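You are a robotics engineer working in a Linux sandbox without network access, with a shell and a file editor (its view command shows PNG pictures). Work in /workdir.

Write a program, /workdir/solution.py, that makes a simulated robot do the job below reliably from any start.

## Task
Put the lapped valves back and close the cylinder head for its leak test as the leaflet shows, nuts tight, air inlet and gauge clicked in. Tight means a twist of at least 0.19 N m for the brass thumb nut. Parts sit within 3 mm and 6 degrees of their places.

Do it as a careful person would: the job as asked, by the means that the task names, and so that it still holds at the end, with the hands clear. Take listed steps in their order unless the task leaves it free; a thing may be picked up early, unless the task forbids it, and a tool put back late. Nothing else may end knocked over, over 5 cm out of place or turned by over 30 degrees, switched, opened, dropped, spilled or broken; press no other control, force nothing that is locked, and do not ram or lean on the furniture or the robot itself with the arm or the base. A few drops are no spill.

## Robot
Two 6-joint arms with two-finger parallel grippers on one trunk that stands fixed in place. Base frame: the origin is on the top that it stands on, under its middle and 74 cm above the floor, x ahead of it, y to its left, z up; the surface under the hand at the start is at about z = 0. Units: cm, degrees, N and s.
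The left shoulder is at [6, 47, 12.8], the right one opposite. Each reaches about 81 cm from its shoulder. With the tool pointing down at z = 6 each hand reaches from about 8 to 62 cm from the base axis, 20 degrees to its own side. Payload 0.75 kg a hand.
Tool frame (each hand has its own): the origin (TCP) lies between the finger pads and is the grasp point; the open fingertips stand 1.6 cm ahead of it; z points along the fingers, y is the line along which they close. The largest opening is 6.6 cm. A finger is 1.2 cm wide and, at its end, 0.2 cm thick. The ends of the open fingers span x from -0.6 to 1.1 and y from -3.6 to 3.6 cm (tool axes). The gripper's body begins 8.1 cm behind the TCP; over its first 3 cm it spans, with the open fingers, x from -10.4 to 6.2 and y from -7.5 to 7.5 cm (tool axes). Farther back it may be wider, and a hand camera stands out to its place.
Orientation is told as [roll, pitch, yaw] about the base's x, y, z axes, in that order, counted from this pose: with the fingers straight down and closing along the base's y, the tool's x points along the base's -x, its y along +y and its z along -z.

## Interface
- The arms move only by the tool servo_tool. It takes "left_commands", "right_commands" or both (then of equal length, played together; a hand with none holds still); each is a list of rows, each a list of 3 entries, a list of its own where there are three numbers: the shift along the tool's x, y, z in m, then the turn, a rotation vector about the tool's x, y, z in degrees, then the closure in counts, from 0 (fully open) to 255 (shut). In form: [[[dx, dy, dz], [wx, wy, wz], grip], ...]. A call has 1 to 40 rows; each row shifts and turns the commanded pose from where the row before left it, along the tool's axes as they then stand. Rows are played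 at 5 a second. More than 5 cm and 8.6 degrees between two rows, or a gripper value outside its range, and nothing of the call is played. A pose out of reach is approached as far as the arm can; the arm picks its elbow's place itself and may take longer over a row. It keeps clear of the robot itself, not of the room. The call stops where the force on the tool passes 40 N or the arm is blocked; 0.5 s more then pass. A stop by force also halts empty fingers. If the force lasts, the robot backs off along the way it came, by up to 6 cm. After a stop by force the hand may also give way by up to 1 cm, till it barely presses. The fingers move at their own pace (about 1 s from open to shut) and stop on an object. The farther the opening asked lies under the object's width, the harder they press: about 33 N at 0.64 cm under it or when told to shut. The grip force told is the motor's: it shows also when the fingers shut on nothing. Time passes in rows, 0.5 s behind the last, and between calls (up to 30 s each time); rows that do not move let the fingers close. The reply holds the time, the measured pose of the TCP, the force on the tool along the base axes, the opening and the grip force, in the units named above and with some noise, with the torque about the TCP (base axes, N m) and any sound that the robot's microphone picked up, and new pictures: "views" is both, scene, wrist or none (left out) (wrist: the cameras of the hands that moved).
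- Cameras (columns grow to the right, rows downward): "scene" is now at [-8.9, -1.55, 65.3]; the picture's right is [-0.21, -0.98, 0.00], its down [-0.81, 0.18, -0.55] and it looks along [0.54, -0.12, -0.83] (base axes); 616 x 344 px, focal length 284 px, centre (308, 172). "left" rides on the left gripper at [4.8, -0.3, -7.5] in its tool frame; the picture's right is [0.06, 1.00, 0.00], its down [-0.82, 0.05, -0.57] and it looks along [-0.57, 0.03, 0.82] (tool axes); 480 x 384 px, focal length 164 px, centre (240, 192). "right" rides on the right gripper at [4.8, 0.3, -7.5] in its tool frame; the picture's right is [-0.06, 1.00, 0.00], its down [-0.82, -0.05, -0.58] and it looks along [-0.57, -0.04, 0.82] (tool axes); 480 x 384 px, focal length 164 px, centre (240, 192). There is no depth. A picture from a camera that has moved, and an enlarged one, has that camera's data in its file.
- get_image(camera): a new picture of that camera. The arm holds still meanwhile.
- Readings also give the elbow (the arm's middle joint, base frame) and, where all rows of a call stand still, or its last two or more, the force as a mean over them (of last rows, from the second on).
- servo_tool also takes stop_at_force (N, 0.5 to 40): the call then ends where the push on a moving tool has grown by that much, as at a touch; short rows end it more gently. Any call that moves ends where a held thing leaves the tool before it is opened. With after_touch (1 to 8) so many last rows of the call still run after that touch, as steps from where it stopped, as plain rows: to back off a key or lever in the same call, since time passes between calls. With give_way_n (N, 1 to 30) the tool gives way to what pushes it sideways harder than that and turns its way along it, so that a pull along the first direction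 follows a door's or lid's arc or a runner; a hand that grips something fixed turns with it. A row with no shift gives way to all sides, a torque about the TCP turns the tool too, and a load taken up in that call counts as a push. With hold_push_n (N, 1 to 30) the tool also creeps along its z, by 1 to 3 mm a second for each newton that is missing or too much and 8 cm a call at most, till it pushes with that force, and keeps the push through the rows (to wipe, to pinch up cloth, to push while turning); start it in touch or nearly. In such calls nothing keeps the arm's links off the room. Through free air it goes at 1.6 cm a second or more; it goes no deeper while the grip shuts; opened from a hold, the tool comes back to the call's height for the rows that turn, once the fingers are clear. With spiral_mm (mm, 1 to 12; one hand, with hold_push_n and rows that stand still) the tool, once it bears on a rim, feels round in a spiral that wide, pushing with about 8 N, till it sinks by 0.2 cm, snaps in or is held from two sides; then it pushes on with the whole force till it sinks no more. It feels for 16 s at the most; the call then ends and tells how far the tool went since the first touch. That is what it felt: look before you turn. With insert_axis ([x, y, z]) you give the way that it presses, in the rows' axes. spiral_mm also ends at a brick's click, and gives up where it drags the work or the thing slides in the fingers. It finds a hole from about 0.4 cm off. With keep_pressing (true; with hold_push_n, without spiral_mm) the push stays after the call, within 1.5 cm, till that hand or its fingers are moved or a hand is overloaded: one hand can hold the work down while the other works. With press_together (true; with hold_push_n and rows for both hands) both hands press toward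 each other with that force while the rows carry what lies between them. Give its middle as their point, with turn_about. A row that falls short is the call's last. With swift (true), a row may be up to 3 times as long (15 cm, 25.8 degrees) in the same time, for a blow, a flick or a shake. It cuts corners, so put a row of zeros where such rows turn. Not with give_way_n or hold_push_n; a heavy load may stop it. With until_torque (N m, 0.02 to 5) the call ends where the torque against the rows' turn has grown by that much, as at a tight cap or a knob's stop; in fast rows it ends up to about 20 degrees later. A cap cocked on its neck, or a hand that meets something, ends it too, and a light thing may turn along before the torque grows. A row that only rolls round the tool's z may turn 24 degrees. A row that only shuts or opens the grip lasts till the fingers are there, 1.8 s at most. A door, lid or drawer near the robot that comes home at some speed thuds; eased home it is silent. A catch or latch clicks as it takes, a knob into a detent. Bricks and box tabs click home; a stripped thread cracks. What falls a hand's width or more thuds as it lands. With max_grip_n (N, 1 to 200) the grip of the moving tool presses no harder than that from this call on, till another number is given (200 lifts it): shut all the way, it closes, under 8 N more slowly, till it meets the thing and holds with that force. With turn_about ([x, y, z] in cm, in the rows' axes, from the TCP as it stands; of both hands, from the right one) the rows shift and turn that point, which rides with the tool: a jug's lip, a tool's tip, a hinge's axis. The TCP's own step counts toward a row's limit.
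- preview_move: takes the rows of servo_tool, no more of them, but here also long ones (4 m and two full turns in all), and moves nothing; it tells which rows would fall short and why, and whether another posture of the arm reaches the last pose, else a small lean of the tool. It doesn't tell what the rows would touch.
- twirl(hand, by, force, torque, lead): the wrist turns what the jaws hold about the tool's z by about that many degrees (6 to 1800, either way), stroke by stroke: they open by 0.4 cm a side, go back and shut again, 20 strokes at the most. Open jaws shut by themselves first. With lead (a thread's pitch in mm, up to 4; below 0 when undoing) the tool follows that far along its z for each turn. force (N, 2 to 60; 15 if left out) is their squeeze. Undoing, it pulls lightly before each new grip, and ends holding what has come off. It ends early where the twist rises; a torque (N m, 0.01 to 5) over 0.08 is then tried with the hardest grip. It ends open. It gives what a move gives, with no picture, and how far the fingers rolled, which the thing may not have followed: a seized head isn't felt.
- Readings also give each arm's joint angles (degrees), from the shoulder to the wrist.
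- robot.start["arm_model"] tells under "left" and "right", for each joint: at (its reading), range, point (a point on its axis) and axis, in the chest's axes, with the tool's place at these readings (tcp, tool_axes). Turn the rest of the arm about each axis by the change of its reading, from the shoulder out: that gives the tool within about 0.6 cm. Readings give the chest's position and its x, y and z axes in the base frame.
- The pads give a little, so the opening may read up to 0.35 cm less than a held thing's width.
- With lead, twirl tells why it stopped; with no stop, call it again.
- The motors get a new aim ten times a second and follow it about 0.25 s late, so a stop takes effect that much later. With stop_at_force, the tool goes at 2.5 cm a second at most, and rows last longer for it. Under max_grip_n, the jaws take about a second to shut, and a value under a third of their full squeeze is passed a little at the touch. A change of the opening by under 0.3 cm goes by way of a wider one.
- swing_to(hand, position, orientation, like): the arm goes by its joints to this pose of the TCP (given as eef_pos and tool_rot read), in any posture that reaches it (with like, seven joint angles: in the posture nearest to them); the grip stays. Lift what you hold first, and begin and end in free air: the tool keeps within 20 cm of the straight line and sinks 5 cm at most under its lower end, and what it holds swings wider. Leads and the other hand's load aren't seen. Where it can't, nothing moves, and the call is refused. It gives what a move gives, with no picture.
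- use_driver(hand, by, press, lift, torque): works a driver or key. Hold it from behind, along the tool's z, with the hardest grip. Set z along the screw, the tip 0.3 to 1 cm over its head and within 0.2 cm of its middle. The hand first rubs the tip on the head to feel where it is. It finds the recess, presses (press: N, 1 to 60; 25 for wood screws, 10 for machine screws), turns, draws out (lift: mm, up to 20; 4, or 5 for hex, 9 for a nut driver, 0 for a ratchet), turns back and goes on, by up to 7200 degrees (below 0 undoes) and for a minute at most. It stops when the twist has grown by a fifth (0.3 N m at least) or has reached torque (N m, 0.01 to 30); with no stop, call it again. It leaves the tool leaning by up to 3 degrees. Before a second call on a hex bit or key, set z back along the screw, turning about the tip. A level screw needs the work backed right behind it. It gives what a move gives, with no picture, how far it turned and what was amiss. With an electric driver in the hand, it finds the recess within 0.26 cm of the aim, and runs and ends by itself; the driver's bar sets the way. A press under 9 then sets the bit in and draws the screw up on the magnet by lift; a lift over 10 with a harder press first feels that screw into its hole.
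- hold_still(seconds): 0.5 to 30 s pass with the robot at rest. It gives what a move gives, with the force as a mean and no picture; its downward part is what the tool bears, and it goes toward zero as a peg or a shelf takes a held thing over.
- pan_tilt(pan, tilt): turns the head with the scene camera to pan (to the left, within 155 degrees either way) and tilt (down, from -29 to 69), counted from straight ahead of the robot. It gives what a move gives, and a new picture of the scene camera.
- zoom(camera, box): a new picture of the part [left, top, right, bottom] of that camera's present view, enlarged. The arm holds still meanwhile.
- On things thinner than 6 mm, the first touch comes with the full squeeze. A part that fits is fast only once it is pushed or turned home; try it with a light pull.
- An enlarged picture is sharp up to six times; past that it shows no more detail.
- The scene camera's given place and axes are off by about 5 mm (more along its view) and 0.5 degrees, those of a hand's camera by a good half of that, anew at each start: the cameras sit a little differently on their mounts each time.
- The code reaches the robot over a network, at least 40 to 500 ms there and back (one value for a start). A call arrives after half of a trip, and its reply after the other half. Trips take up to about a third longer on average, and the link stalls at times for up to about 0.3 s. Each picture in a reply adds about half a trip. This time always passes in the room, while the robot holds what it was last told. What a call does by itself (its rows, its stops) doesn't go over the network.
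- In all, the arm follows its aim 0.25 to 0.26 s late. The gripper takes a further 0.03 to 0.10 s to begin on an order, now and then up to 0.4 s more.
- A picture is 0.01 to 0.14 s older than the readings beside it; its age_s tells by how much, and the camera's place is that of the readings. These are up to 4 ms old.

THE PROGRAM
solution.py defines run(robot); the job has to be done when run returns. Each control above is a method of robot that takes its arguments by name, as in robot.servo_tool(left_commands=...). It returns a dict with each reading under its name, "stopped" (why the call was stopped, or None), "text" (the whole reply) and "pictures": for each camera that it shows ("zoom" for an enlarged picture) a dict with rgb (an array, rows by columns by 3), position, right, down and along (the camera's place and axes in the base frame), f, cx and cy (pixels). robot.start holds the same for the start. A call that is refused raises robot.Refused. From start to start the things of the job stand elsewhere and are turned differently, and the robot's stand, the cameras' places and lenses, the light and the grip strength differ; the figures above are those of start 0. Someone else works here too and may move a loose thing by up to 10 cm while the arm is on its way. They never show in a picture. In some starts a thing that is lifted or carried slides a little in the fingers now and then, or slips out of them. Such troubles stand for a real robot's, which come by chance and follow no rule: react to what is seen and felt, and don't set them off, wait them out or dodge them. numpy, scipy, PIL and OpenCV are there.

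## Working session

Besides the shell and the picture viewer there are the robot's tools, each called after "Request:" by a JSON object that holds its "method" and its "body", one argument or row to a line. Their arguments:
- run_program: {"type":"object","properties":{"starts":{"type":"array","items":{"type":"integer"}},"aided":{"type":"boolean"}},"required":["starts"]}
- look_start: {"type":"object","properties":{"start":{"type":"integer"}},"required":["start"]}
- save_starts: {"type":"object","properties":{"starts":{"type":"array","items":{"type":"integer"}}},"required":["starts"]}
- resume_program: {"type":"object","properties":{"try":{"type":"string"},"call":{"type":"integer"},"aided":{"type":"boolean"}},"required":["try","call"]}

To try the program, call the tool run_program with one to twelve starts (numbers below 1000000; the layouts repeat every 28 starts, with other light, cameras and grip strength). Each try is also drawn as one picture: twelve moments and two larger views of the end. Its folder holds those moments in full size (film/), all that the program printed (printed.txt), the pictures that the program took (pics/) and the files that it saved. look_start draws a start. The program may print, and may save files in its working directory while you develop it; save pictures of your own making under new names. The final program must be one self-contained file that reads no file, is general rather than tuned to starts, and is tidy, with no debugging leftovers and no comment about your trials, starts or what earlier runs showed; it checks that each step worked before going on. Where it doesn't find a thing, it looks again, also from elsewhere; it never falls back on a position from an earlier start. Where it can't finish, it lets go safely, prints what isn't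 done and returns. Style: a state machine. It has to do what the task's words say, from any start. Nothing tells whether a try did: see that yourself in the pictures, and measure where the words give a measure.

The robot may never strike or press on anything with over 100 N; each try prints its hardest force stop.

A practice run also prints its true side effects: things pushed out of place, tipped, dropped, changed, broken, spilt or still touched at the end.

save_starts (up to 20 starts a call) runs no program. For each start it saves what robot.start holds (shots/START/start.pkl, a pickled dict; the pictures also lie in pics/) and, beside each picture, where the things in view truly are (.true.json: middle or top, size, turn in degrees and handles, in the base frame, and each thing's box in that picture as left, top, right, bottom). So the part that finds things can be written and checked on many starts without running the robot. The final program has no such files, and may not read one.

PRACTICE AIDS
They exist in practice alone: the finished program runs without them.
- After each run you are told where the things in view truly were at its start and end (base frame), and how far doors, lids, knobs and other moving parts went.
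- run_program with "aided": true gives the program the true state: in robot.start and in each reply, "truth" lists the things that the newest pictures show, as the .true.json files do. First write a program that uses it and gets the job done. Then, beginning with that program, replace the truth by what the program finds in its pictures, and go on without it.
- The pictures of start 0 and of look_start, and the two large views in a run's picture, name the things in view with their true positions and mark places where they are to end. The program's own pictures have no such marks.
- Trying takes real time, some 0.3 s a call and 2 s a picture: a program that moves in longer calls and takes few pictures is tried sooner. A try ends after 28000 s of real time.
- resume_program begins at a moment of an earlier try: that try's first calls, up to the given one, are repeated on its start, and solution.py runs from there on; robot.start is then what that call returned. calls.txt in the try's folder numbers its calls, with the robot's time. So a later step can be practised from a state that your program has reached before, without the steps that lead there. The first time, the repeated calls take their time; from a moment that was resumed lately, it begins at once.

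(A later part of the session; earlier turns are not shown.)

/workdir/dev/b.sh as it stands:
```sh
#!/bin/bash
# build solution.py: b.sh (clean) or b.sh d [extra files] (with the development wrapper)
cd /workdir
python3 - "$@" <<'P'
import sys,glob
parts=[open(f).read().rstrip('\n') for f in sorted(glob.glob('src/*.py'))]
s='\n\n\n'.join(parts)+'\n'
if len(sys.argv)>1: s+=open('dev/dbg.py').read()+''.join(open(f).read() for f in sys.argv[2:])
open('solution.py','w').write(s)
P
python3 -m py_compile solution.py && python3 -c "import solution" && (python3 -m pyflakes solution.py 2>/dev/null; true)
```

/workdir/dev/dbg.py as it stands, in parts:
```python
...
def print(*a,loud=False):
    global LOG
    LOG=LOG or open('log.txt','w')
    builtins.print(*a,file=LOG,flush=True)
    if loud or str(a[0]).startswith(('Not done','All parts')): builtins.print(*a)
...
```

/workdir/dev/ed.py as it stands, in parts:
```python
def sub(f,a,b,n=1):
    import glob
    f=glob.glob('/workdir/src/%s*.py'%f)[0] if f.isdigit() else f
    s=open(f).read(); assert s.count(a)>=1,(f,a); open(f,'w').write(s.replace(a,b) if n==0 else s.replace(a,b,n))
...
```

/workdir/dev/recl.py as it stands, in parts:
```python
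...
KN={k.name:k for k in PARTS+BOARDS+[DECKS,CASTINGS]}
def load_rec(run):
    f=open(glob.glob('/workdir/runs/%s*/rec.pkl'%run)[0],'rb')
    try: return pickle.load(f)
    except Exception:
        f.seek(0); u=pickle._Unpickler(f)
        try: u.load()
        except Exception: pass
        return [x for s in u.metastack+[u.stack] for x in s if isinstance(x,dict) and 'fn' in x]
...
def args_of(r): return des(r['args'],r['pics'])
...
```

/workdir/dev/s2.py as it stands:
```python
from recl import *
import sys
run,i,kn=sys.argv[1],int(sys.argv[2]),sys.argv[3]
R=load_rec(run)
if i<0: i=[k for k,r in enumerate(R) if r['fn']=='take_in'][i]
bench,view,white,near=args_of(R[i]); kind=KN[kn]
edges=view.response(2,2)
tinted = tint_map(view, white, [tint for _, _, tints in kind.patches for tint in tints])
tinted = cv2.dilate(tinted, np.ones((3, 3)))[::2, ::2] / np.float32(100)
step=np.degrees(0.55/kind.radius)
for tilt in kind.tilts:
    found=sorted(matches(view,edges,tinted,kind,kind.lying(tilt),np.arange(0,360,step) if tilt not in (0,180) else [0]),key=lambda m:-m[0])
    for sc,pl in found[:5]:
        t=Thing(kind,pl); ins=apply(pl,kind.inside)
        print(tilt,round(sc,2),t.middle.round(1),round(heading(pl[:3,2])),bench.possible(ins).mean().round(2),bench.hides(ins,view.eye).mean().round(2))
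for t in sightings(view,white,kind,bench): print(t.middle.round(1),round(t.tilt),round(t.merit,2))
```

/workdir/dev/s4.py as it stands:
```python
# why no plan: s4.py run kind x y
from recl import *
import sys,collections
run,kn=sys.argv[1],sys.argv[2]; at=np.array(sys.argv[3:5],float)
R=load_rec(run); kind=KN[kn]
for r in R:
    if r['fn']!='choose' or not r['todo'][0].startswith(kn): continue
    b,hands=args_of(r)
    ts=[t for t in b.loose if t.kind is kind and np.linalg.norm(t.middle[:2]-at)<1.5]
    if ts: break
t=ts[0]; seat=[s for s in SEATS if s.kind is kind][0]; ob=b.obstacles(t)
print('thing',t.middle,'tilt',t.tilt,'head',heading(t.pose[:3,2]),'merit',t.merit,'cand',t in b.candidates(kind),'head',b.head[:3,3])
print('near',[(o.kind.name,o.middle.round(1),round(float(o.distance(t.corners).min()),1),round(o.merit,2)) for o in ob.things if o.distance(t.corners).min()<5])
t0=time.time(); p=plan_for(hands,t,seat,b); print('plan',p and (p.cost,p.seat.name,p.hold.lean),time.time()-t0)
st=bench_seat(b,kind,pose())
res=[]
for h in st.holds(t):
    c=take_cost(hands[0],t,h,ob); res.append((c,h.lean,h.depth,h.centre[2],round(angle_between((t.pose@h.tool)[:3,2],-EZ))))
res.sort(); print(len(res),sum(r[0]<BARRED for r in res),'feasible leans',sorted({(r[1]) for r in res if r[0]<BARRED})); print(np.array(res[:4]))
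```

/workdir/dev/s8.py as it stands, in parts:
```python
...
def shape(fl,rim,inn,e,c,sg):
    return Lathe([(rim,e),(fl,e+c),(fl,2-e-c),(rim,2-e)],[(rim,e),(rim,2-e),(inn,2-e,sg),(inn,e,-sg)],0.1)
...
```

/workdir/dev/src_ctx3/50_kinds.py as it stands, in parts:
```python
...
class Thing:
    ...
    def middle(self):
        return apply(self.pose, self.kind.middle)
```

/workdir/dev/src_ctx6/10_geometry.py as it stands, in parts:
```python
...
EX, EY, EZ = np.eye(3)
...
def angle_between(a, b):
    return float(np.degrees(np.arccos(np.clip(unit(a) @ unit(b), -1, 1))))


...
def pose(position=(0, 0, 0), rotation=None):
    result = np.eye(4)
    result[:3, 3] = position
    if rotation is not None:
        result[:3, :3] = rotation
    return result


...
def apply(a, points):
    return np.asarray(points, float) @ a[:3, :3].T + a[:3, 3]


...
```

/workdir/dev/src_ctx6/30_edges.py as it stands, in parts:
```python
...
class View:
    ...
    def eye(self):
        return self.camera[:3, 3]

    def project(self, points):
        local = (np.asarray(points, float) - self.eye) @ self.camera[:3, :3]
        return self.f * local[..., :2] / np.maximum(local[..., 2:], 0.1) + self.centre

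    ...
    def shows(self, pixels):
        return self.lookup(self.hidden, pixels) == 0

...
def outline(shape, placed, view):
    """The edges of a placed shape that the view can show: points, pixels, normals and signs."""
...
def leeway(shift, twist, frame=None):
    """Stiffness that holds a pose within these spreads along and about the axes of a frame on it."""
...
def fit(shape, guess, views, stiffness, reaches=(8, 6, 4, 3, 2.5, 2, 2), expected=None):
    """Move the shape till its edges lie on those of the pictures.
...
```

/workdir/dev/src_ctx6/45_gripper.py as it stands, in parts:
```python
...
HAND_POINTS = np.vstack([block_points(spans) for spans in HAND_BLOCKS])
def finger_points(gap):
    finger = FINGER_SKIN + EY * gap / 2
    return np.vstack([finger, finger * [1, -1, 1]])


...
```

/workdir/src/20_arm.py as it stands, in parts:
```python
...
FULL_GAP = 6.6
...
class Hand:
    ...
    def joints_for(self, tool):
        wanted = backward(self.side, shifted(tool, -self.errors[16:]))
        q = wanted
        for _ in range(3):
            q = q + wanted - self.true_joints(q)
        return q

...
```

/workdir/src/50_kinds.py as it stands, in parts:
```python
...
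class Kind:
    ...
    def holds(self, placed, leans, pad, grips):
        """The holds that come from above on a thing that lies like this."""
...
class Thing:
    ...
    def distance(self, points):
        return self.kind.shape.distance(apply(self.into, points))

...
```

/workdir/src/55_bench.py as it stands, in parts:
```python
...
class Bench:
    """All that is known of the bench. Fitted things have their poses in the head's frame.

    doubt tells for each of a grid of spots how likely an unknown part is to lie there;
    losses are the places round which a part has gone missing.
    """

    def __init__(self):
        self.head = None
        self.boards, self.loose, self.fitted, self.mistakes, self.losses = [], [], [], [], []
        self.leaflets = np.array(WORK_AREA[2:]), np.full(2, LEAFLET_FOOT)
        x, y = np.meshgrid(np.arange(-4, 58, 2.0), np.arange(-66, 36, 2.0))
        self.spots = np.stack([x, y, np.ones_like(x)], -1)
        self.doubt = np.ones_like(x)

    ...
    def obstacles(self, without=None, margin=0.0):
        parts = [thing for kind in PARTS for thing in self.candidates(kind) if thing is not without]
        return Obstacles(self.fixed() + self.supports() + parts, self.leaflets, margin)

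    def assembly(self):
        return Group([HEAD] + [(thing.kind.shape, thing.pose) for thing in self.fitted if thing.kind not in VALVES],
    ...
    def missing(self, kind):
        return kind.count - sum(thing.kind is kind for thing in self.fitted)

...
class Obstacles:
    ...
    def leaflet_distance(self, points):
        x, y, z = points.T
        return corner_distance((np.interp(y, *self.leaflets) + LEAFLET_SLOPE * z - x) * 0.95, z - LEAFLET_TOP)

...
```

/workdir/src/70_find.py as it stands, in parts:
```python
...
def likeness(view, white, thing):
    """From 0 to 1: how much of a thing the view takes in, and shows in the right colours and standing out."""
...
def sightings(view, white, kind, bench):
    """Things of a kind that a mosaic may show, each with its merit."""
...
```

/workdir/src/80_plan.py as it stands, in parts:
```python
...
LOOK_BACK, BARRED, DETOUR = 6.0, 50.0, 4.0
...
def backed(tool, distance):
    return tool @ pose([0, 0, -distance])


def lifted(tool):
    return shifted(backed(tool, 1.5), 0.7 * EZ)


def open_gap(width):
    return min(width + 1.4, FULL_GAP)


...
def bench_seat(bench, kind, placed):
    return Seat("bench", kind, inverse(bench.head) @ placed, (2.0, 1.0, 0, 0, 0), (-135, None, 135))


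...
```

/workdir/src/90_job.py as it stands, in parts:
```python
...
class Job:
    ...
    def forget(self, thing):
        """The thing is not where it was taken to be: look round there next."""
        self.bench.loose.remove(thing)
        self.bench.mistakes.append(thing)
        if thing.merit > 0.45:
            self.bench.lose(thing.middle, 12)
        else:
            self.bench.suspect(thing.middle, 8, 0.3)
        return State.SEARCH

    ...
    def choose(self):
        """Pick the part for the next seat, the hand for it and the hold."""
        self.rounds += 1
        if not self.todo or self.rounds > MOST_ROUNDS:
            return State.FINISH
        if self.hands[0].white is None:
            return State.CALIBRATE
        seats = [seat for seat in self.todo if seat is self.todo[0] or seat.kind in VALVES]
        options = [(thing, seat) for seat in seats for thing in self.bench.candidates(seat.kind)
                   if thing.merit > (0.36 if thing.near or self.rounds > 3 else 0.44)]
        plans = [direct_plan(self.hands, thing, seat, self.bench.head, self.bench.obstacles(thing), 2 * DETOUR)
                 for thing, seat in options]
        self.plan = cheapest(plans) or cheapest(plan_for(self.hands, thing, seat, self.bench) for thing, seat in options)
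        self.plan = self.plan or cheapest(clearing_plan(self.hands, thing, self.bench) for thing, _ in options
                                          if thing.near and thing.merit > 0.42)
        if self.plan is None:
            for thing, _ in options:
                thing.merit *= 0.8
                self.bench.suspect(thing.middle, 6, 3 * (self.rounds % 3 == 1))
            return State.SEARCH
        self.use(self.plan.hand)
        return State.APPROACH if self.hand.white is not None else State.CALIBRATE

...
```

```bash
cd /workdir/dev && python3 s4.py 033_start191 "large valve" 26.8 -1.5 2>&1 | cut -c1-400; cat dbg.py
```

```text
thing [26.82 -1.55  0.75] tilt 80.65272255613381 head 19.727172674049726 merit 0.45513850352003893 cand True head [ 28.07 -15.39  10.2 ]
near [('cylinder head', array([ 28.6, -13.9,   5.1]), 2.6, 1.0), ('valve block', array([24.8,  6.3,  1.6]), 0.1, np.float64(0.68)), ('base plate', array([ 28.1, -13.9,   0.6]), 1.5, 1.0)]
plan None 29.57579803466797
2508 0 feasible leans []
[[ 50.  -60.    0.8   4.4  21. ]
 [ 50.  -60.    0.8   4.4  22. ]
 [ 50.  -60.    0.8   4.4  22. ]
 [ 50.  -60.    0.8   4.4  25. ]]


# ======== development wrapper ========
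import pickle, time, traceback, builtins
np.set_printoptions(precision=2,suppress=True,linewidth=200)
G=dict(job=None,n=0,views=[],t0=time.time(),calls=0,rec=[],pics=[],truth=[],state='')
LOG=None
def print(*a,loud=False):
    global LOG
    LOG=LOG or open('log.txt','w')
    builtins.print(*a,file=LOG,flush=True)
    if loud or str(a[0]).startswith(('Not done','All parts')): builtins.print(*a)
def F(v): return '['+' '.join('%.2f'%x for x in np.ravel(v))+']'
def show(tag,view,items,scale=1):
    m=(255*(view.rgb/255.)**0.8).astype(np.uint8)
    m[view.hidden>0]=(m[view.hidden>0]*0.8+np.array([0,0,30])).astype(np.uint8)
    cols=[(0,255,0),(255,0,255),(0,255,255),(255,255,0),(255,0,0)]
    for k,(shape,T) in enumerate(items):
        for u in outline(shape,T,view)[1]:
            cv2.circle(m,tuple(int(v) for v in np.rint(u*16)),10,cols[k%5],-1,cv2.LINE_AA,4)
    cv2.imwrite('d%03d_%s.jpg'%(G['n'],tag),m[...,::-1],[cv2.IMWRITE_JPEG_QUALITY,85]); G['n']+=1
    return 'd%d'%(G['n']-1)
def ser(x):
    if isinstance(x,Thing): return ('T',x.kind.name,x.pose.copy(),x.merit,x.near)
    if isinstance(x,Kind): return ('K',x.name)
    if isinstance(x,Bench): return ('B',{k:ser(v) for k,v in vars(x).items() if k!='spots'})
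    if isinstance(x,Hand): return ('H',x.side,x.q.copy(),x.errors.copy(),x.gap,x.white)
    if isinstance(x,Hold): return ('O',dict(vars(x)))
    if isinstance(x,View): return ('V',cv2.imencode('.png',x.rgb)[1],cv2.imencode('.png',x.hidden)[1],x.f,x.centre,x.camera)
    if isinstance(x,list): return [ser(v) for v in x]
    if isinstance(x,tuple): return ('U',[ser(v) for v in x])
    return x.copy() if isinstance(x,np.ndarray) else x
def wrap_fn(name,after,before=None,record=True):
    old=globals()[name]
    def new(*a,**k):
        b=before(*a,**k) if before else None
        if record: args=ser(list(a)); first=len(G['pics']); n=G['n']
        r=old(*a,**k); after(r,b,*a,**k)
        if record: G['rec'].append(dict(fn=name,n=n,args=args,pics=G['pics'][first:],truth=G['truth'],state=G['state']))
        return r
    globals()[name]=new
def true_off(kind,middle):
    key=kind.name.split()[-1]
    c=[np.array(x['centre']) for x in G['truth'] if key==x['name'].split()[-1] and 'centre' in x]
    return ' true'+F(min((p-middle for p in c),key=np.linalg.norm)) if c else ''
wrap_fn('snapshot',lambda r,b,*a,**k:G['views'].append(r) or G['views'].__delitem__(slice(0,-3)),record=False)
def _a(r,b,hand,bench,thing):
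    v,s=r
    if s is None: print('   look: NOT FOUND',thing.kind.name,F(thing.middle),true_off(thing.kind,thing.middle),show('look',v,[(thing.kind.shape,thing.pose)]))
    else: print('   look',s.kind.name,'d',F(s.middle-thing.middle),'z %.2f tilt %.0f merit %.2f'%(s.middle[2],s.tilt,s.merit),show('look',v,[(s.kind.shape,s.pose)]))
wrap_fn('see_part',_a)
def _a(r,b,hand,bench,thing,v1):
    v=G['views'][-1]
    print('   look2',r,F(thing.middle-b),'%.2f'%fit(thing.kind.shape,thing.pose,[v],leeway(.01,.01),(2,))[1],true_off(thing.kind,thing.middle),show('look2',v,[(thing.kind.shape,thing.pose)]))
wrap_fn('see_part_again',_a,lambda h,b,t,v:t.middle.copy())
def _a(r,b,hand,load,hold):
    v=G['views'][-1]
    print('   held',F(apply(load.pose,hold.centre)-apply(b,hold.centre)),F(turn_of(load.pose@inverse(b))),'%.2f gap %.2f'%(r,hand.gap),true_off(load.kind,apply(hand.tool,load.middle)),show('held',v,[(load.kind.shape,hand.tool@load.pose)]))
wrap_fn('see_load',_a,lambda h,l,o:l.pose.copy())
def _a(r,b,hand,bench,screen):
    v,H=r; shape=Group([bench.assembly()],[(screen.kind.shape,inverse(bench.head)@screen.pose)]); G['site']=r
    if G['state']=='verify': return
    print('   site',F(difference(bench.head,H)),'%.2f n%d'%(fit(shape,H,[v],leeway(.01,.01),(2,))[1],len(outline(shape,H,v)[0])),show('site',v,[(shape,H)]))
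wrap_fn('see_head',_a)
def _a(r,b,hand,bench,kind,place,*rest):
    v,H=G['site']
    print('   fitted',F(difference(place,r[0])),'%.2f'%r[1],true_off(kind,apply(H@r[0],kind.middle)),show('fitted',v,[(Group([kind.shape],[(bench.assembly(),inverse(r[0]))]),H@r[0])]))
wrap_fn('see_fitted',_a)
def _a(r,b,bench,view,white,near):
    new=[t for t in bench.loose if t not in b]
    print('   seen',' | '.join('%s %s t%.0f %.2f'%(t.kind.name,F(t.middle),t.tilt,t.merit) for t in new),'leaf %.1f'%bench.leaflets[1].min(),show('seen',view,[(t.kind.shape,t.pose) for t in new+bench.boards]))
wrap_fn('take_in',_a,lambda bench,*a:list(bench.loose))
def wrap_method(cls,name,after):
    old=getattr(cls,name)
    def new(self,*a,**k):
        try: return old(self,*a,**k)
        finally: after(self,*a,**k)
    setattr(cls,name,new)
def where(tag):
    j=G['job']; h=j.hand; s='   %s'%tag
    if j.load is not None and j.target is not None:
        now=h.tool@j.load.pose; s+=' %s tilt %.1f'%(F(apply(inverse(j.target),now[:3,3]) if j.target[2,2]>0.9 else now[:3,3]-j.target[:3,3]),angle_between(now[:3,2],j.target[:3,2]))
    print(s,'F',F(h.force),h.heard[-12:] if G['state']=='click' else '')
wrap_method(Hand,'trim',lambda s,*a:where('trim'))
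wrap_method(Hand,'sink',lambda s,*a:where('sunk'))
wrap_method(Job,'lower_to',lambda s,h,*a:where('down %.1f'%h))
def _l(s,target,*a,**k):
    e=difference(s.tool,target)
    if np.linalg.norm(e[:3])>0.35 or np.linalg.norm(e[3:])>2: print('   line off',F(e),'lag',F(s.lag[:,0]),F(s.lag[:,1]))
wrap_method(Hand,'line',_l)
def _r(s,angle,gap,**k):
    if angle>0: print('   roll %d q5 %.1f tip %s tw %.2f gap %.2f %.0fN'%(angle,s.q[5],F(apply(s.tool,[0,0,1.6])-G['job'].target[:3,3]),s.twist,s.gap,s.reply[s.side+'_grip_force']),F(s.force),'STOP' if s.reply['stopped'] else '')
wrap_method(Hand,'roll',_r)
def _c(s):
    m=s.misfit(s.hand.errors)
    print('   cal',s.hand.side,len(s.of_fingers),len(s.of_head),'rms %.2f'%np.sqrt(np.mean(m**2)),F(s.hand.errors),s.hand.white)
wrap_method(Calibration,'run',_c)
def state_wrap(name):
    old=getattr(Job,name)
    def new(self):
        G['job']=self; G['state']=name
        t=max(h.reply['clock'] for h in self.hands)
        print('%s t=%.0f c=%d real=%.0f'%(name.upper(),t,G['calls'],time.time()-G['t0']))
        if name=='grasp':
            h=self.hand; p=self.plan; print('   at',F(apply(inverse(h.tool),apply(p.thing.pose,p.hold.centre))-apply(inverse(p.hold.tool),p.hold.centre)),F(h.force))
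        if name=='choose': G['rec'].append(dict(fn='choose',n=G['n'],call=G['calls'],args=ser([self.bench,self.hands]),todo=[s.name for s in self.todo],pics=[],truth=G['truth']))
        try: r=old(self)
        except Interrupted: print('   text:',[l for l in self.hand.reply['text'].split('\n') if not l.startswith(('left_','right_','chest','head','clock'))],F(self.hand.tool[:3,3]),F(self.hand.q),F(self.hand.force)); raise
        except self.robot.Refused as e: print('   REFUSED',e); raise
        except Exception: print(traceback.format_exc(),loud=True); raise
        if name=='choose' and self.plan is not None and r in (State.APPROACH,State.CALIBRATE):
            p=self.plan; print('   plan %s %s -> %s %s lean %.0f z%.1f depth %.2f cost %.1f'%(p.thing.kind.name,F(p.thing.middle),p.seat.name,p.hand.side,p.hold.lean,p.hold.centre[2],p.hold.style[2],p.cost))
        if name=='grasp' and self.load is None: print('   GAP WRONG')
        if t>G.get('limit',1700) or time.time()-G['t0']>2400: print('Not done: dev time limit at',name,len(self.todo),'left'); return State.END
        return r
    setattr(Job,name,new)
for _s in State:
    if _s is not State.END: state_wrap(_s.name.lower())
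class Counted:
    def __init__(s,r): s.r=r; s.start=r.start; s.Refused=r.Refused
    def __getattr__(s,n):
        def f(**k):
            G['calls']+=1; r=getattr(s.r,n)(**k)
            if r.get('truth'): G['truth']=r['truth']['things'] if isinstance(r['truth'],dict) else r['truth']
            if n=='zoom' and k['camera']!='scene':
                p=dict(r['pictures']['zoom']); p['rgb']=cv2.imencode('.png',p['rgb'])[1]; G['pics'].append(p)
            if n=='hold_still' and G['state']=='tighten': print('      still %.2f'%r['right_torque'][2])
            if 'heard' in r.get('text','') and G['state']!='click': print('   HEARD',r['text'].partition('heard')[2].split('\n')[0])
            return r
        return f
def run(robot):
    cv2.setNumThreads(1)
    try: Job(Counted(robot)).run()
    finally: pickle.dump(G['rec'],open('rec.pkl','wb'))
```

```bash
cd /workdir/dev && cat > s9.py <<'E'
# why each hold fails: s9.py run kind x y
from recl import *
import sys,collections
run,kn=sys.argv[1],sys.argv[2]; at=np.array(sys.argv[3:5],float)
R=load_rec(run); kind=KN[kn]
for r in R:
    if r['fn']!='choose' or not r['todo'][0].startswith(kn): continue
    b,hands=args_of(r)
    ts=[t for t in b.loose if t.kind is kind and np.linalg.norm(t.middle[:2]-at)<1.5]
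    if ts: break
t=ts[0]; ob=b.obstacles(t); hand=hands[0]
print('leaflet at y',np.interp(t.middle[1],*b.leaflets))
st=bench_seat(b,kind,pose())
res=[]
for h in st.holds(t):
    tool,gap=t.pose@h.tool,open_gap(h.width)
    stops = [(tool, gap), (backed(tool, 1.5), gap), (backed(tool, 3.5), gap), (backed(tool, LOOK_BACK), FULL_GAP),(lifted(tool), h.width)]
    own=kind.shape.distance(apply(h.tool, finger_points(h.width + 0.5))).min()
    J=[hand.joints_for(s) for s,_ in stops]; m=min(map(joint_margin,J))
    if m<3 or own<.08: continue
    worst=[]
    for k,(q,(T,g)) in enumerate(zip(J,stops)):
        P=np.vstack([finger_points(g),HAND_POINTS]); pads=np.r_[np.zeros(len(P)-len(HAND_POINTS)),np.full(len(HAND_POINTS),.4)]; W=apply(T,P)
        worst.append(((ob.leaflet_distance(W)-pads).min(),'leaflet',k))
        worst.append((apply(T,finger_points(g))[:,2].min()+.07,'floor',k))
        for o in ob.things:
            if np.linalg.norm(o.middle-t.middle)<30:
                d=o.distance(W)-pads; worst.append((d.min(),o.kind.name+(' F' if d.argmin()<len(P)-len(HAND_POINTS) else ' B'),k))
    worst.sort(); res.append((round(worst[0][0],2),[(round(float(a),2),n,k) for a,n,k in worst[:3]],'lean',h.lean,'dep',h.depth,'z',h.centre[2],'tilt',round(angle_between(tool[:3,2],-EZ)),'step',round(np.abs(np.diff(J,axis=0)).max())))
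res.sort(key=lambda r:-r[0])
for r in res[:6]: print(*r[1:])
E
python3 s9.py 033_start179 "air inlet" 53.8 -21.1; python3 s9.py 033_start191 "large valve" 26.8 -1.5;  python3 s9.py 033_start184 "air inlet" 16.8 -27.1; cat ../src/45_gripper.py
```

```text
leaflet at y 54.6
[(0.02, 'thumb nut F', 0), (0.2, 'thumb nut F', 1), (0.23, 'leaflet', 0)] lean -90 dep 0.3 z 2.15 tilt 24 step 5
[(-0.01, 'thumb nut F', 0), (0.29, 'thumb nut F', 1), (0.43, 'leaflet', 0)] lean -90 dep 0.0 z 2.15 tilt 24 step 5
[(-0.37, 'thumb nut F', 0), (-0.36, 'cylinder head B', 2), (-0.29, 'thumb nut F', 1)] lean -90 dep 0.3 z 2.15 tilt 36 step 6
[(-0.41, 'thumb nut F', 1), (-0.41, 'thumb nut F', 0), (0.05, 'thumb nut F', 4)] lean 90 dep 0.3 z 2.15 tilt 36 step 6
[(-0.45, 'leaflet', 0), (-0.22, 'floor', 0), (0.58, 'leaflet', 1)] lean 90.0 dep 0.25 z 2.4 tilt 27 step 6
[(-0.45, 'leaflet', 0), (-0.22, 'floor', 0), (0.58, 'leaflet', 1)] lean -90.0 dep 0.25 z 2.4 tilt 27 step 6
leaflet at y 54.392857142857146
[(0.07, 'cylinder head B', 0), (0.47, 'valve block F', 0), (0.82, 'valve block F', 1)] lean -90 dep 0.0 z 6.55 tilt 9 step 5
[(0.05, 'valve block F', 0), (0.33, 'valve block F', 1), (0.96, 'valve block F', 4)] lean -90 dep 0.0 z 6.55 tilt 15 step 6
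[(0.04, 'stud B', 0), (0.22, 'cylinder head B', 0), (0.31, 'valve block F', 0)] lean 90 dep 0.0 z 6.55 tilt 9 step 5
[(0.03, 'stud B', 0), (0.19, 'cylinder head B', 0), (0.24, 'valve block F', 0)] lean 90 dep 0.3 z 6.55 tilt 9 step 5
[(-0.05, 'valve block F', 0), (0.31, 'valve block F', 1), (0.68, 'valve block F', 4)] lean -90 dep 0.3 z 6.55 tilt 15 step 6
[(-0.11, 'valve block F', 0), (0.23, 'valve block F', 1), (0.92, 'valve block F', 4)] lean 90 dep 0.0 z 6.55 tilt 15 step 6
leaflet at y 52.3102167824429
[(-0.04, 'floor', 0), (-0.03, 'thumb nut F', 0), (0.25, 'stud B', 0)] lean -105.0 dep 0.25 z 2.4 tilt 23 step 13
[(-0.06, 'thumb nut F', 0), (0.02, 'floor', 0), (0.04, 'stud B', 0)] lean -97.5 dep 0.25 z 2.4 tilt 18 step 11
[(-0.17, 'floor', 0), (-0.12, 'thumb nut F', 0), (0.04, 'stud B', 0)] lean -97.5 dep 0.45 z 2.4 tilt 18 step 11
[(-0.23, 'floor', 0), (-0.1, 'thumb nut F', 0), (0.19, 'stud B', 0)] lean -105.0 dep 0.45 z 2.4 tilt 23 step 13
[(-0.24, 'cylinder head B', 0), (-0.14, 'stud B', 0), (-0.06, 'thumb nut F', 0)] lean -90.0 dep 0.25 z 2.4 tilt 15 step 10
[(-0.28, 'floor', 0), (-0.09, 'stud B', 0), (0.34, 'thumb nut F', 0)] lean -97.5 dep 0.25 z 2.4 tilt 29 step 12
# --------------------------------------------------------------------------------------------
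# The gripper, in the tool frame
# --------------------------------------------------------------------------------------------

PAD_MIDDLE, FINGER_END = 0.3, 1.6
FINGER_SECTIONS = [(1.6, -0.15, 0.87, 0.25), (-3.6, -1.4, 2.35, 2.35), (-5.3, -2.0, 3.7, 2.8), (-8.0, -2.0, 2.6, 2.9)]
HAND_BLOCKS = [((-2.7, 2.7), (-7.7, 7.7), (-11.5, -8.0)), ((2.7, 6.2), (-1.3, 1.3), (-10.0, -7.2)),
               ((-10.4, -2.7), (-2.3, 2.3), (-14.5, -9.0)), ((-3.5, 3.5), (-3.5, 3.5), (-23.0, -11.5))]
FINGER_SHADOWS = [[(-0.15, 0, 1.6), (0.87, 0, 1.6), (0.87, 0.2, 1.6), (2.2, 0, -3.6), (2.2, 2.35, -3.6), (-1.4, 0, -3.6)],
                  [(3.25, 0.6, -5.3), (3.25, 4.5, -5.3), (2.2, 0, -3.6), (-1.4, 0, -3.6), (-2, 0, -8), (-2, 6, -8)]]


def finger_corners(gap, side):
    """The four corners of each section of one finger."""
    return np.array([[[x, side * (gap / 2 + y), z] for x, y in ((x0, 0), (x1, 0), (x1, thick), (x0, thick))]
                     for z, x0, x1, thick in FINGER_SECTIONS])


def finger_skin():
    """Points on the skin of one shut finger, set closer toward its end."""
    corners, points = finger_corners(0, 1), []
    for z in np.r_[np.arange(1.6, -1.7, -0.4), np.arange(-2.3, -8, -0.8)]:
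        loop = np.array([np.interp(-z, -corners[:, 0, 2], column) for column in corners.reshape(-1, 12).T])
        loop = loop.reshape(4, 3)
        points += [loop + t * (np.roll(loop, 1, 0) - loop) for t in (0, 1 / 3, 2 / 3)]
    return np.vstack(points)


def block_points(spans, pitch=1.6):
    axes = [np.linspace(low, high, int((high - low) / pitch) + 2) for low, high in spans]
    points = np.stack(np.meshgrid(*axes), -1).reshape(-1, 3)
    return points[(np.isclose(points, points.min(0)) | np.isclose(points, points.max(0))).any(1)]


FINGER_SKIN = finger_skin()
HAND_POINTS = np.vstack([block_points(spans) for spans in HAND_BLOCKS])


def finger_points(gap):
    finger = FINGER_SKIN + EY * gap / 2
    return np.vstack([finger, finger * [1, -1, 1]])


def finger_marks(gap):
    """The edges of the pads that a hand's own camera sees."""
    lines = [((-0.12, 1.58), (0.84, 1.58)), ((-0.12, 1.58), (-0.65, -1.4)), ((0.84, 1.58), (1.2, 0.1)),
             ((0.43, -0.56), (0.25, -1.6)), ((0.43, -0.56), (0.71, -1.6))]
    return Lines([stroke([a[0], side * gap / 2, a[1]], [b[0], side * gap / 2, b[1]], pitch=0.08, trim=0.08)
                  for a, b in lines for side in (1, -1)])
```

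```bash
cd /workdir/dev && cat ed.py && python3 - <<'E'
from ed import *
sub('55','''    losses are the places round which a part has gone missing.
    """''','''    losses are the places round which a part has gone missing;
    daring is how much of the usual clearance is given up for a part that lies in a tight spot.
    """''')
sub('55','''        self.head = None
        self.boards''','''        self.head, self.daring = None, 0.0
        self.boards''')
sub('55','self.leaflets, margin)\n\n    def assembly','self.leaflets, margin - self.daring)\n\n    def assembly')
sub('90','''            for thing, _ in options:
                thing.merit *= 0.8
''','''            if any(thing.near for thing, _ in options):
                self.bench.daring = min(self.bench.daring + 0.15, 0.3)
            for thing, _ in options:
                thing.merit *= 0.9
''')
sub('90','''        self.bench.loose.remove(thing)
        self.misses = 0
''','''        self.bench.loose.remove(thing)
        self.misses, self.bench.daring = 0, 0.0
''')
E
python3 s2.py 032_start153 -44 gauge | tail -22
```

```text
def sub(f,a,b,n=1):
    import glob
    f=glob.glob('/workdir/src/%s*.py'%f)[0] if f.isdigit() else f
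    s=open(f).read(); assert s.count(a)>=1,(f,a); open(f,'w').write(s.replace(a,b) if n==0 else s.replace(a,b,n))
def between(f,a,b,new):
    import glob
    f=glob.glob('/workdir/src/%s*.py'%f)[0] if f.isdigit() else f
    s=open(f).read(); i=s.index(a); j=s.index(b,i+1) if b else len(s); open(f,'w').write(s[:i]+new+s[j:])
[ 55.3 -12.5   2.1] 90 0.05
[ 55.8 -12.9   2.1] 88 0.08
[ 37.4 -16.6   2.1] 90 0.04
[54.4 -9.2  2.1] 90 0.05
[ 54.1 -13.    2.4] 27 0.21
[ 37.4 -16.    2.4] 29 0.03
[ 51.9 -13.8   2.4] 26 0.06
[ 51.4 -11.7   2.4] 27 0.04
[ 36.4 -16.6   2.4] 27 0.14
[ 34.9 -17.5   3.6] 26 0.14
[ 53.3 -12.8   3. ] 123 0.2
[ 53.8 -14.3   3. ] 121 0.11
[ 54.3 -11.5   3. ] 115 0.15
[ 53.5 -12.1   3. ] 118 0.1
[ 52.9 -13.4   3. ] 121 0.16
[ 54.4 -13.3   3. ] 118 0.07
[ 53.5 -13.3   3.1] 151 0.27
[53.8 -0.4  3.1] 153 0.08
[53.8  1.3  3.1] 151 0.04
[ 53.7 -11.    3.1] 150 0.06
[53.8 -0.6  3.1] 155 0.12
[ 53.9 -10.5   3.1] 151 0.07
```

```bash
cd /workdir/dev && cat > s10.py <<'E'
from recl import *
import sys
run,kn=sys.argv[1],sys.argv[2]; at=np.array(sys.argv[3:5],float)
R=load_rec(run); kind=KN[kn]; ims=[]
for i,r in enumerate(R):
    if r['fn']!='take_in': continue
    bench,view,white,near=args_of(r)
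    if not near or not view.shows(view.project(np.array([[*at,2.]])))[0]: continue
    if not len(bench.losses): bench.losses=[np.r_[at,0]]
    S=[t for t in sightings(view,white,kind,bench) if np.linalg.norm(t.middle[:2]-at)<2.5]
    if not S: print(i,'none'); continue
    t=max(S,key=lambda t:t.merit)
    sh=fit(kind.shape,t.pose,[view],leeway(.01,.01),(2,))[1]
    print(i,t.middle.round(1),round(t.tilt),'merit %.2f share %.2f like %.2f belief %.2f'%(t.merit,sh,likeness(view,white,t),t.belief),view.eye.round(0))
    m=view.rgb.copy(); c=view.project(t.middle).astype(int)
    for u in outline(kind.shape,t.pose,view)[1]: cv2.circle(m,tuple(int(v) for v in np.rint(u*16)),8,(0,255,0),-1,cv2.LINE_AA,4)
    m=np.pad(m,((60,60),(60,60),(0,0)))[c[1]:c[1]+120,c[0]:c[0]+120]; ims.append(cv2.resize(m,(300,300)))
    if len(ims)>7: break
while len(ims)%4: ims.append(0*ims[0])
cv2.imwrite('/workdir/v/a.png',np.vstack([np.hstack(ims[k:k+4]) for k in range(0,len(ims),4)])[...,::-1])
E
python3 s10.py 032_start153 gauge 53.5 -13.3
```

```text
38 none
138 [ 53.5 -13.3   3.1] 151 merit 0.27 share 0.56 like 0.42 belief 1.15 [ 43. -12.  26.]
140 [ 53.6 -13.3   3.1] 149 merit 0.42 share 0.45 like 0.89 belief 1.15 [ 49. -22.  27.]
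156 [ 53.5 -13.3   3.1] 152 merit 0.53 share 0.46 like 1.00 belief 1.15 [ 46. -10.  28.]
182 [ 53.6 -13.2   3.1] 147 merit 0.57 share 0.50 like 1.00 belief 1.15 [ 48. -12.  27.]
210 [ 53.2 -13.3   3. ] 130 merit 0.57 share 0.47 like 1.00 belief 1.20 [ 50. -10.  27.]
```

View /workdir/v/a.png

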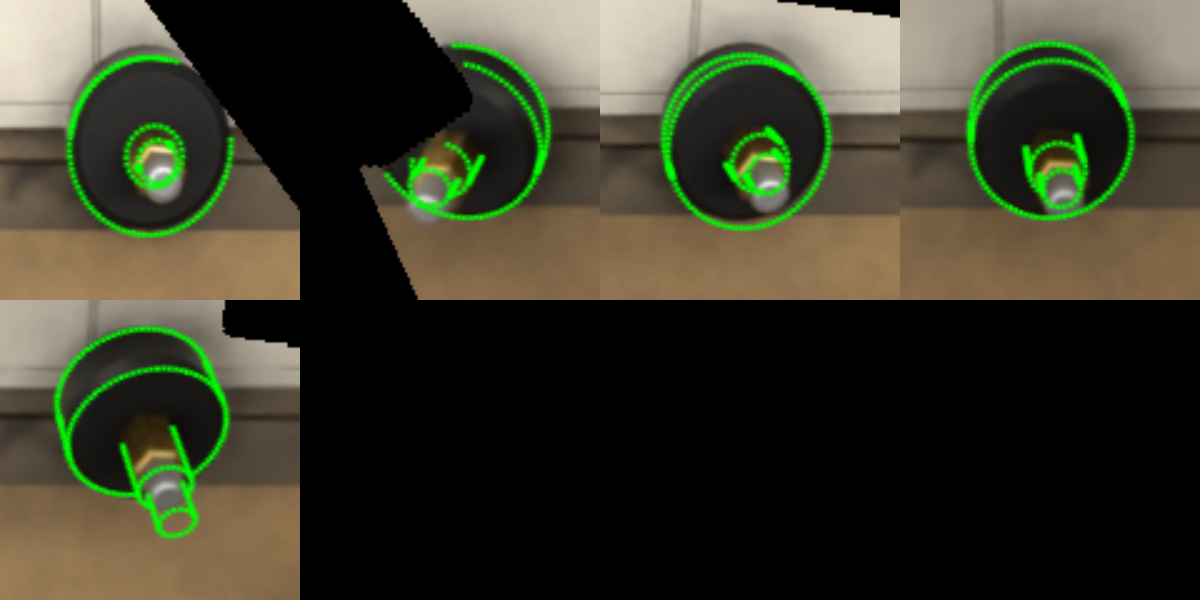

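```bash
cd /workdir && cat dev/n1.py dev/n2.py && cd dev && time python3 n1.py 2>&1 | cut -c1-220 | tail -40
```

```text
# offline survey on saved tiles
from lib import *
from m15 import KINDS
from multiprocessing import Pool
def tiles_of(s): return pickle.load(open(sorted(glob.glob('/workdir/runs/02[567]_start%d/tiles.pkl'%s))[-1],'rb'))
def alltruth(s):
    d={}
    for x in tiles_of(s)[2]+truth(s%28):
        if not any(y['name']==x['name'] and np.linalg.norm(np.subtract(x['centre'],y['centre']))<0.5 for y in d.values()): d[x['name'],tuple(x['centre'])]=x
    return list(d.values())
class Fake:
    def __init__(s,k): s.lens,s.out,_=tiles_of(k); s.i=0
    def pan_tilt(s,**k): return {'pictures':{'scene':s.lens}}
    def zoom(s,**k): s.i+=1; return {'pictures':{'zoom':s.out[(s.i-1)%len(s.out)]}}
def work(s):
    cv2.setNumThreads(1)
    b=Bench(); t0=time.time(); ok=survey_scene(Fake(s),b,0,0); dt=time.time()-t0; H=b.head
    off=np.r_[H[:2,3]-[28.3,round((H[1,3]+15.2)/5)*5-15.2],0]
    out='%d %.0fs head y %.0f leaf %.1f boards %d'%(s,dt,H[1,3],b.leaflets[1].min(),len(b.boards))
    f=[t for k in PARTS for t in b.candidates(k)]
    for x in alltruth(s):
        if KINDS.get(x['name']) not in PARTS: continue
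        d=[np.linalg.norm((t.middle-off-x['centre'])[:2]) for t in f]+[9]; k=int(np.argmin(d))
        if d[k]<1.8:
            t=f.pop(k)
            if t.kind is not KINDS[x['name']] or abs(t.tilt-x['tilt'])>15 or t.merit<0.45 or abs(t.middle[2]-x['centre'][2])>0.6: out+='\n   ODD %s %s tilt %d as %s tilt %d z %.1f %.2f'%(x['name'],x['centre'],x['tilt'],t.kind.name,t.tilt,t.middle[2],t.merit)
        else: out+=' | MISS %s %s %.1f'%(x['name'].split()[-1],x['centre'][:2],b.doubt.ravel()[np.argmin(np.linalg.norm(b.spots.reshape(-1,3)-x['centre'],axis=1))])
    for t in f:
        if t.merit>0.42: out+='\n   FALSE %s %s tilt %d %.2f'%(t.kind.name,t.middle-off,t.tilt,t.merit)
    pickle.dump((H,b.leaflets,[(t.kind.name,t.pose,t.merit) for t in b.boards+b.loose],b.doubt),open('/tmp/bench%d.pkl'%s,'wb'))
    return out
if __name__=='__main__':
    for o in Pool(2).imap(work,[int(a) for a in sys.argv[1:]] or range(28,56)): print(o,flush=True)
# offline planner on all layouts
from n1 import *
NAMES={k.name:k for k in PARTS+BOARDS}
def from_truth(x,off):
    k=KINDS[x['name']]; c=np.array(x['centre'])+off; R=turn(EZ*(x['yaw']+90))
    if k.round:
        R=np.eye(3)
        if x['tilt']>5: R=turn(EZ*(x['yaw']-90))@turn(EY*x['tilt'])
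    return Thing(k,pose(c-R@k.middle,R))
def true_bench(s):
    H,leaf,things,doubt=pickle.load(open('/tmp/bench%d.pkl'%s,'rb'))
    b=Bench(); b.head=H; b.leaflets=leaf; f=[Thing(NAMES[n],p,m) for n,p,m in things]
    b.boards=[t for t in f if t.kind in BOARDS]; f=[t for t in f if t.kind in PARTS]
    off=np.r_[H[:2,3]-[28.3,round((H[1,3]+15.2)/5)*5-15.2],0]
    for x in alltruth(s):
        if KINDS.get(x['name']) not in PARTS: continue
        t=from_truth(x,off)
        if x['tilt']>5 and x['tilt']<170:
            m=[u for u in f if np.linalg.norm(u.middle-t.middle)<1.5 and abs(u.tilt-t.tilt)<15]
            if m:
                R=turn(EZ*heading(m[0].pose[:3,2]))@turn(EY*x['tilt']); t=Thing(t.kind,pose(t.middle-R@t.kind.middle,R))
        b.loose.append(t)
    return b
class R0: start=pickle.load(open('/workdir/shots/0/start.pkl','rb'))
def work(s):
    cv2.setNumThreads(1)
    b=true_bench(s); hands=[Hand(R0,'right'),Hand(R0,'left')]; out='%d(y%.0f):'%(s,b.head[1,3]); T=time.time()
    for h in hands: h.errors[16:18]=b.head[:2,3]-[28.3,round((b.head[1,3]+15.2)/5)*5-15.2]
    for seat in SEATS:
        if not b.candidates(seat.kind): out+=' none:'+seat.name; b.fitted.append(Thing(seat.kind,seat.pose)); continue
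        for k in range(4):
            t0=time.time(); p=cheapest(plan_for(hands,t,seat,b) for t in b.candidates(seat.kind)); dt=time.time()-t0
            if p is None:
                t=b.candidates(seat.kind)[0]; out+='\n   FAIL %s %s tilt %.0f %.0fs\n'%(seat.name,t.middle,t.tilt,dt); b.loose.remove(t); break
            odd=p.seat is not seat or p.cost>6 or p.hand.side=='left' or dt>8
            if odd: out+='\n   %s %s tilt %.0f -> %s %s lean %.0f cost %.1f %.0fs'%(seat.name,p.thing.middle,p.thing.tilt,p.seat.name,p.hand.side,p.hold.lean,p.cost,dt)
            b.loose.remove(p.thing)
            if p.seat is seat: break
            b.loose.append(Thing(seat.kind,b.head@p.seat.pose))
        b.fitted.append(Thing(seat.kind,seat.pose))
    return out+' [%.0fs]'%(time.time()-T)
if __name__=='__main__':
    for o in Pool(2).imap(work,[int(a) for a in sys.argv[1:]] or range(28,56)): print(o,flush=True)
   ODD small lapped valve [44.7, 2.7, 0.6] tilt 83 as large valve tilt 82 z 0.7 0.53
30 13s head y -20 leaf 54.6 boards 4
31 13s head y -35 leaf 54.6 boards 3 | MISS nut [38.9, -28.6] 1.0
   FALSE thumb nut [22.   -7.48  1.2 ] tilt 88 0.43
32 15s head y -26 leaf 53.1 boards 4
   ODD hollow dowel [44.5, 3.9, 1.0] tilt 0 as dowel tilt 0 z 1.0 0.43
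   ODD brass thumb nut [27.2, -35.7, 1.6] tilt 0 as thumb nut tilt 0 z 1.6 0.41
33 15s head y -16 leaf 54.2 boards 4 | MISS gauge [38.3, -17.7] 1.0
34 15s head y -15 leaf 53.1 boards 4
35 15s head y -16 leaf 52.2 boards 4
   ODD large lapped valve [31.0, 8.3, 0.7] tilt 82 as large valve tilt 82 z 0.8 0.43 | MISS inlet [41.7, -14.7] 1.0
36 14s head y -10 leaf 53.4 boards 3
   ODD large lapped valve [23.9, 21.4, 0.7] tilt 82 as small valve tilt 81 z 0.8 0.47
   ODD small lapped valve [15.5, -8.3, 0.6] tilt 83 as large valve tilt 80 z 0.8 0.54 | MISS nut [42.0, -13.6] 1.0 | MISS nut [38.9, -7.4] 1.0 | MISS inlet [38.7, -14.4] 1.0
37 14s head y -16 leaf 53.5 boards 4
38 15s head y -14 leaf 53.0 boards 4 | MISS dowel [40.9, -21.9] 1.0 | MISS gauge [36.7, -13.2] 1.0
39 16s head y -15 leaf 54.2 boards 4
   ODD hollow dowel [40.6, -7.3, 1.0] tilt 0 as dowel tilt 0 z 1.0 0.41
40 15s head y -10 leaf 52.8 boards 3 | MISS valve [42.2, -11.9] 0.6 | MISS dowel [37.7, -12.8] 1.0
41 14s head y -10 leaf 54.6 boards 3 | MISS valve [34.7, 1.4] 1.1
   ODD small lapped valve [7.1, 6.9, 0.6] tilt 83 as large valve tilt 80 z 0.8 0.45 | MISS dowel [38.6, -5.7] 1.0 | MISS inlet [40.0, -12.9] 1.0
42 14s head y -16 leaf 54.0 boards 4
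   ODD large lapped valve [31.7, 15.7, 0.7] tilt 82 as large valve tilt 83 z 0.8 0.44
43 13s head y -20 leaf 54.6 boards 4 | MISS valve [35.9, -12.0] 1.0
44 15s head y -25 leaf 54.2 boards 4 | MISS nut [38.0, -34.6] 1.0
45 15s head y -20 leaf 51.8 boards 4
46 15s head y -15 leaf 49.7 boards 4 | MISS nut [37.0, -11.9] 1.0
47 15s head y -15 leaf 53.3 boards 4
48 15s head y -16 leaf 52.5 boards 4
   ODD brass thumb nut [34.2, -24.5, 1.6] tilt 0 as thumb nut tilt 0 z 1.6 0.41 | MISS inlet [40.1, -9.4] 0.6
49 15s head y -15 leaf 47.5 boards 4
50 14s head y -15 leaf 53.8 boards 4 | MISS valve [28.4, -23.3] 1.0
   ODD hollow dowel [20.7, 15.7, 1.8] tilt 0 as dowel tilt 0 z 1.0 0.60 | MISS inlet [37.7, -19.1] 1.0
51 14s head y -15 leaf 54.2 boards 4 | MISS gauge [36.5, -11.9] 1.0
52 14s head y -16 leaf 54.6 boards 4
53 14s head y -15 leaf 54.6 boards 4 | MISS nut [39.9, -14.8] 1.0 | MISS gauge [37.2, -7.0] 1.0
54 16s head y -16 leaf 54.6 boards 4
   ODD hollow dowel [50.8, 15.2, 1.0] tilt 0 as dowel tilt 0 z 1.0 0.31 | MISS nut [42.8, -13.9] 0.6
55 15s head y -15 leaf 54.0 boards 4
   ODD large lapped valve [42.3, -6.4, 0.7] tilt 82 as large valve tilt 80 z 0.7 0.37
real	3m22.114s
user	6m36.619s
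sys	0m2.370s
```

```bash
cd /workdir && dev/b.sh d
```

```text
(no output)
```

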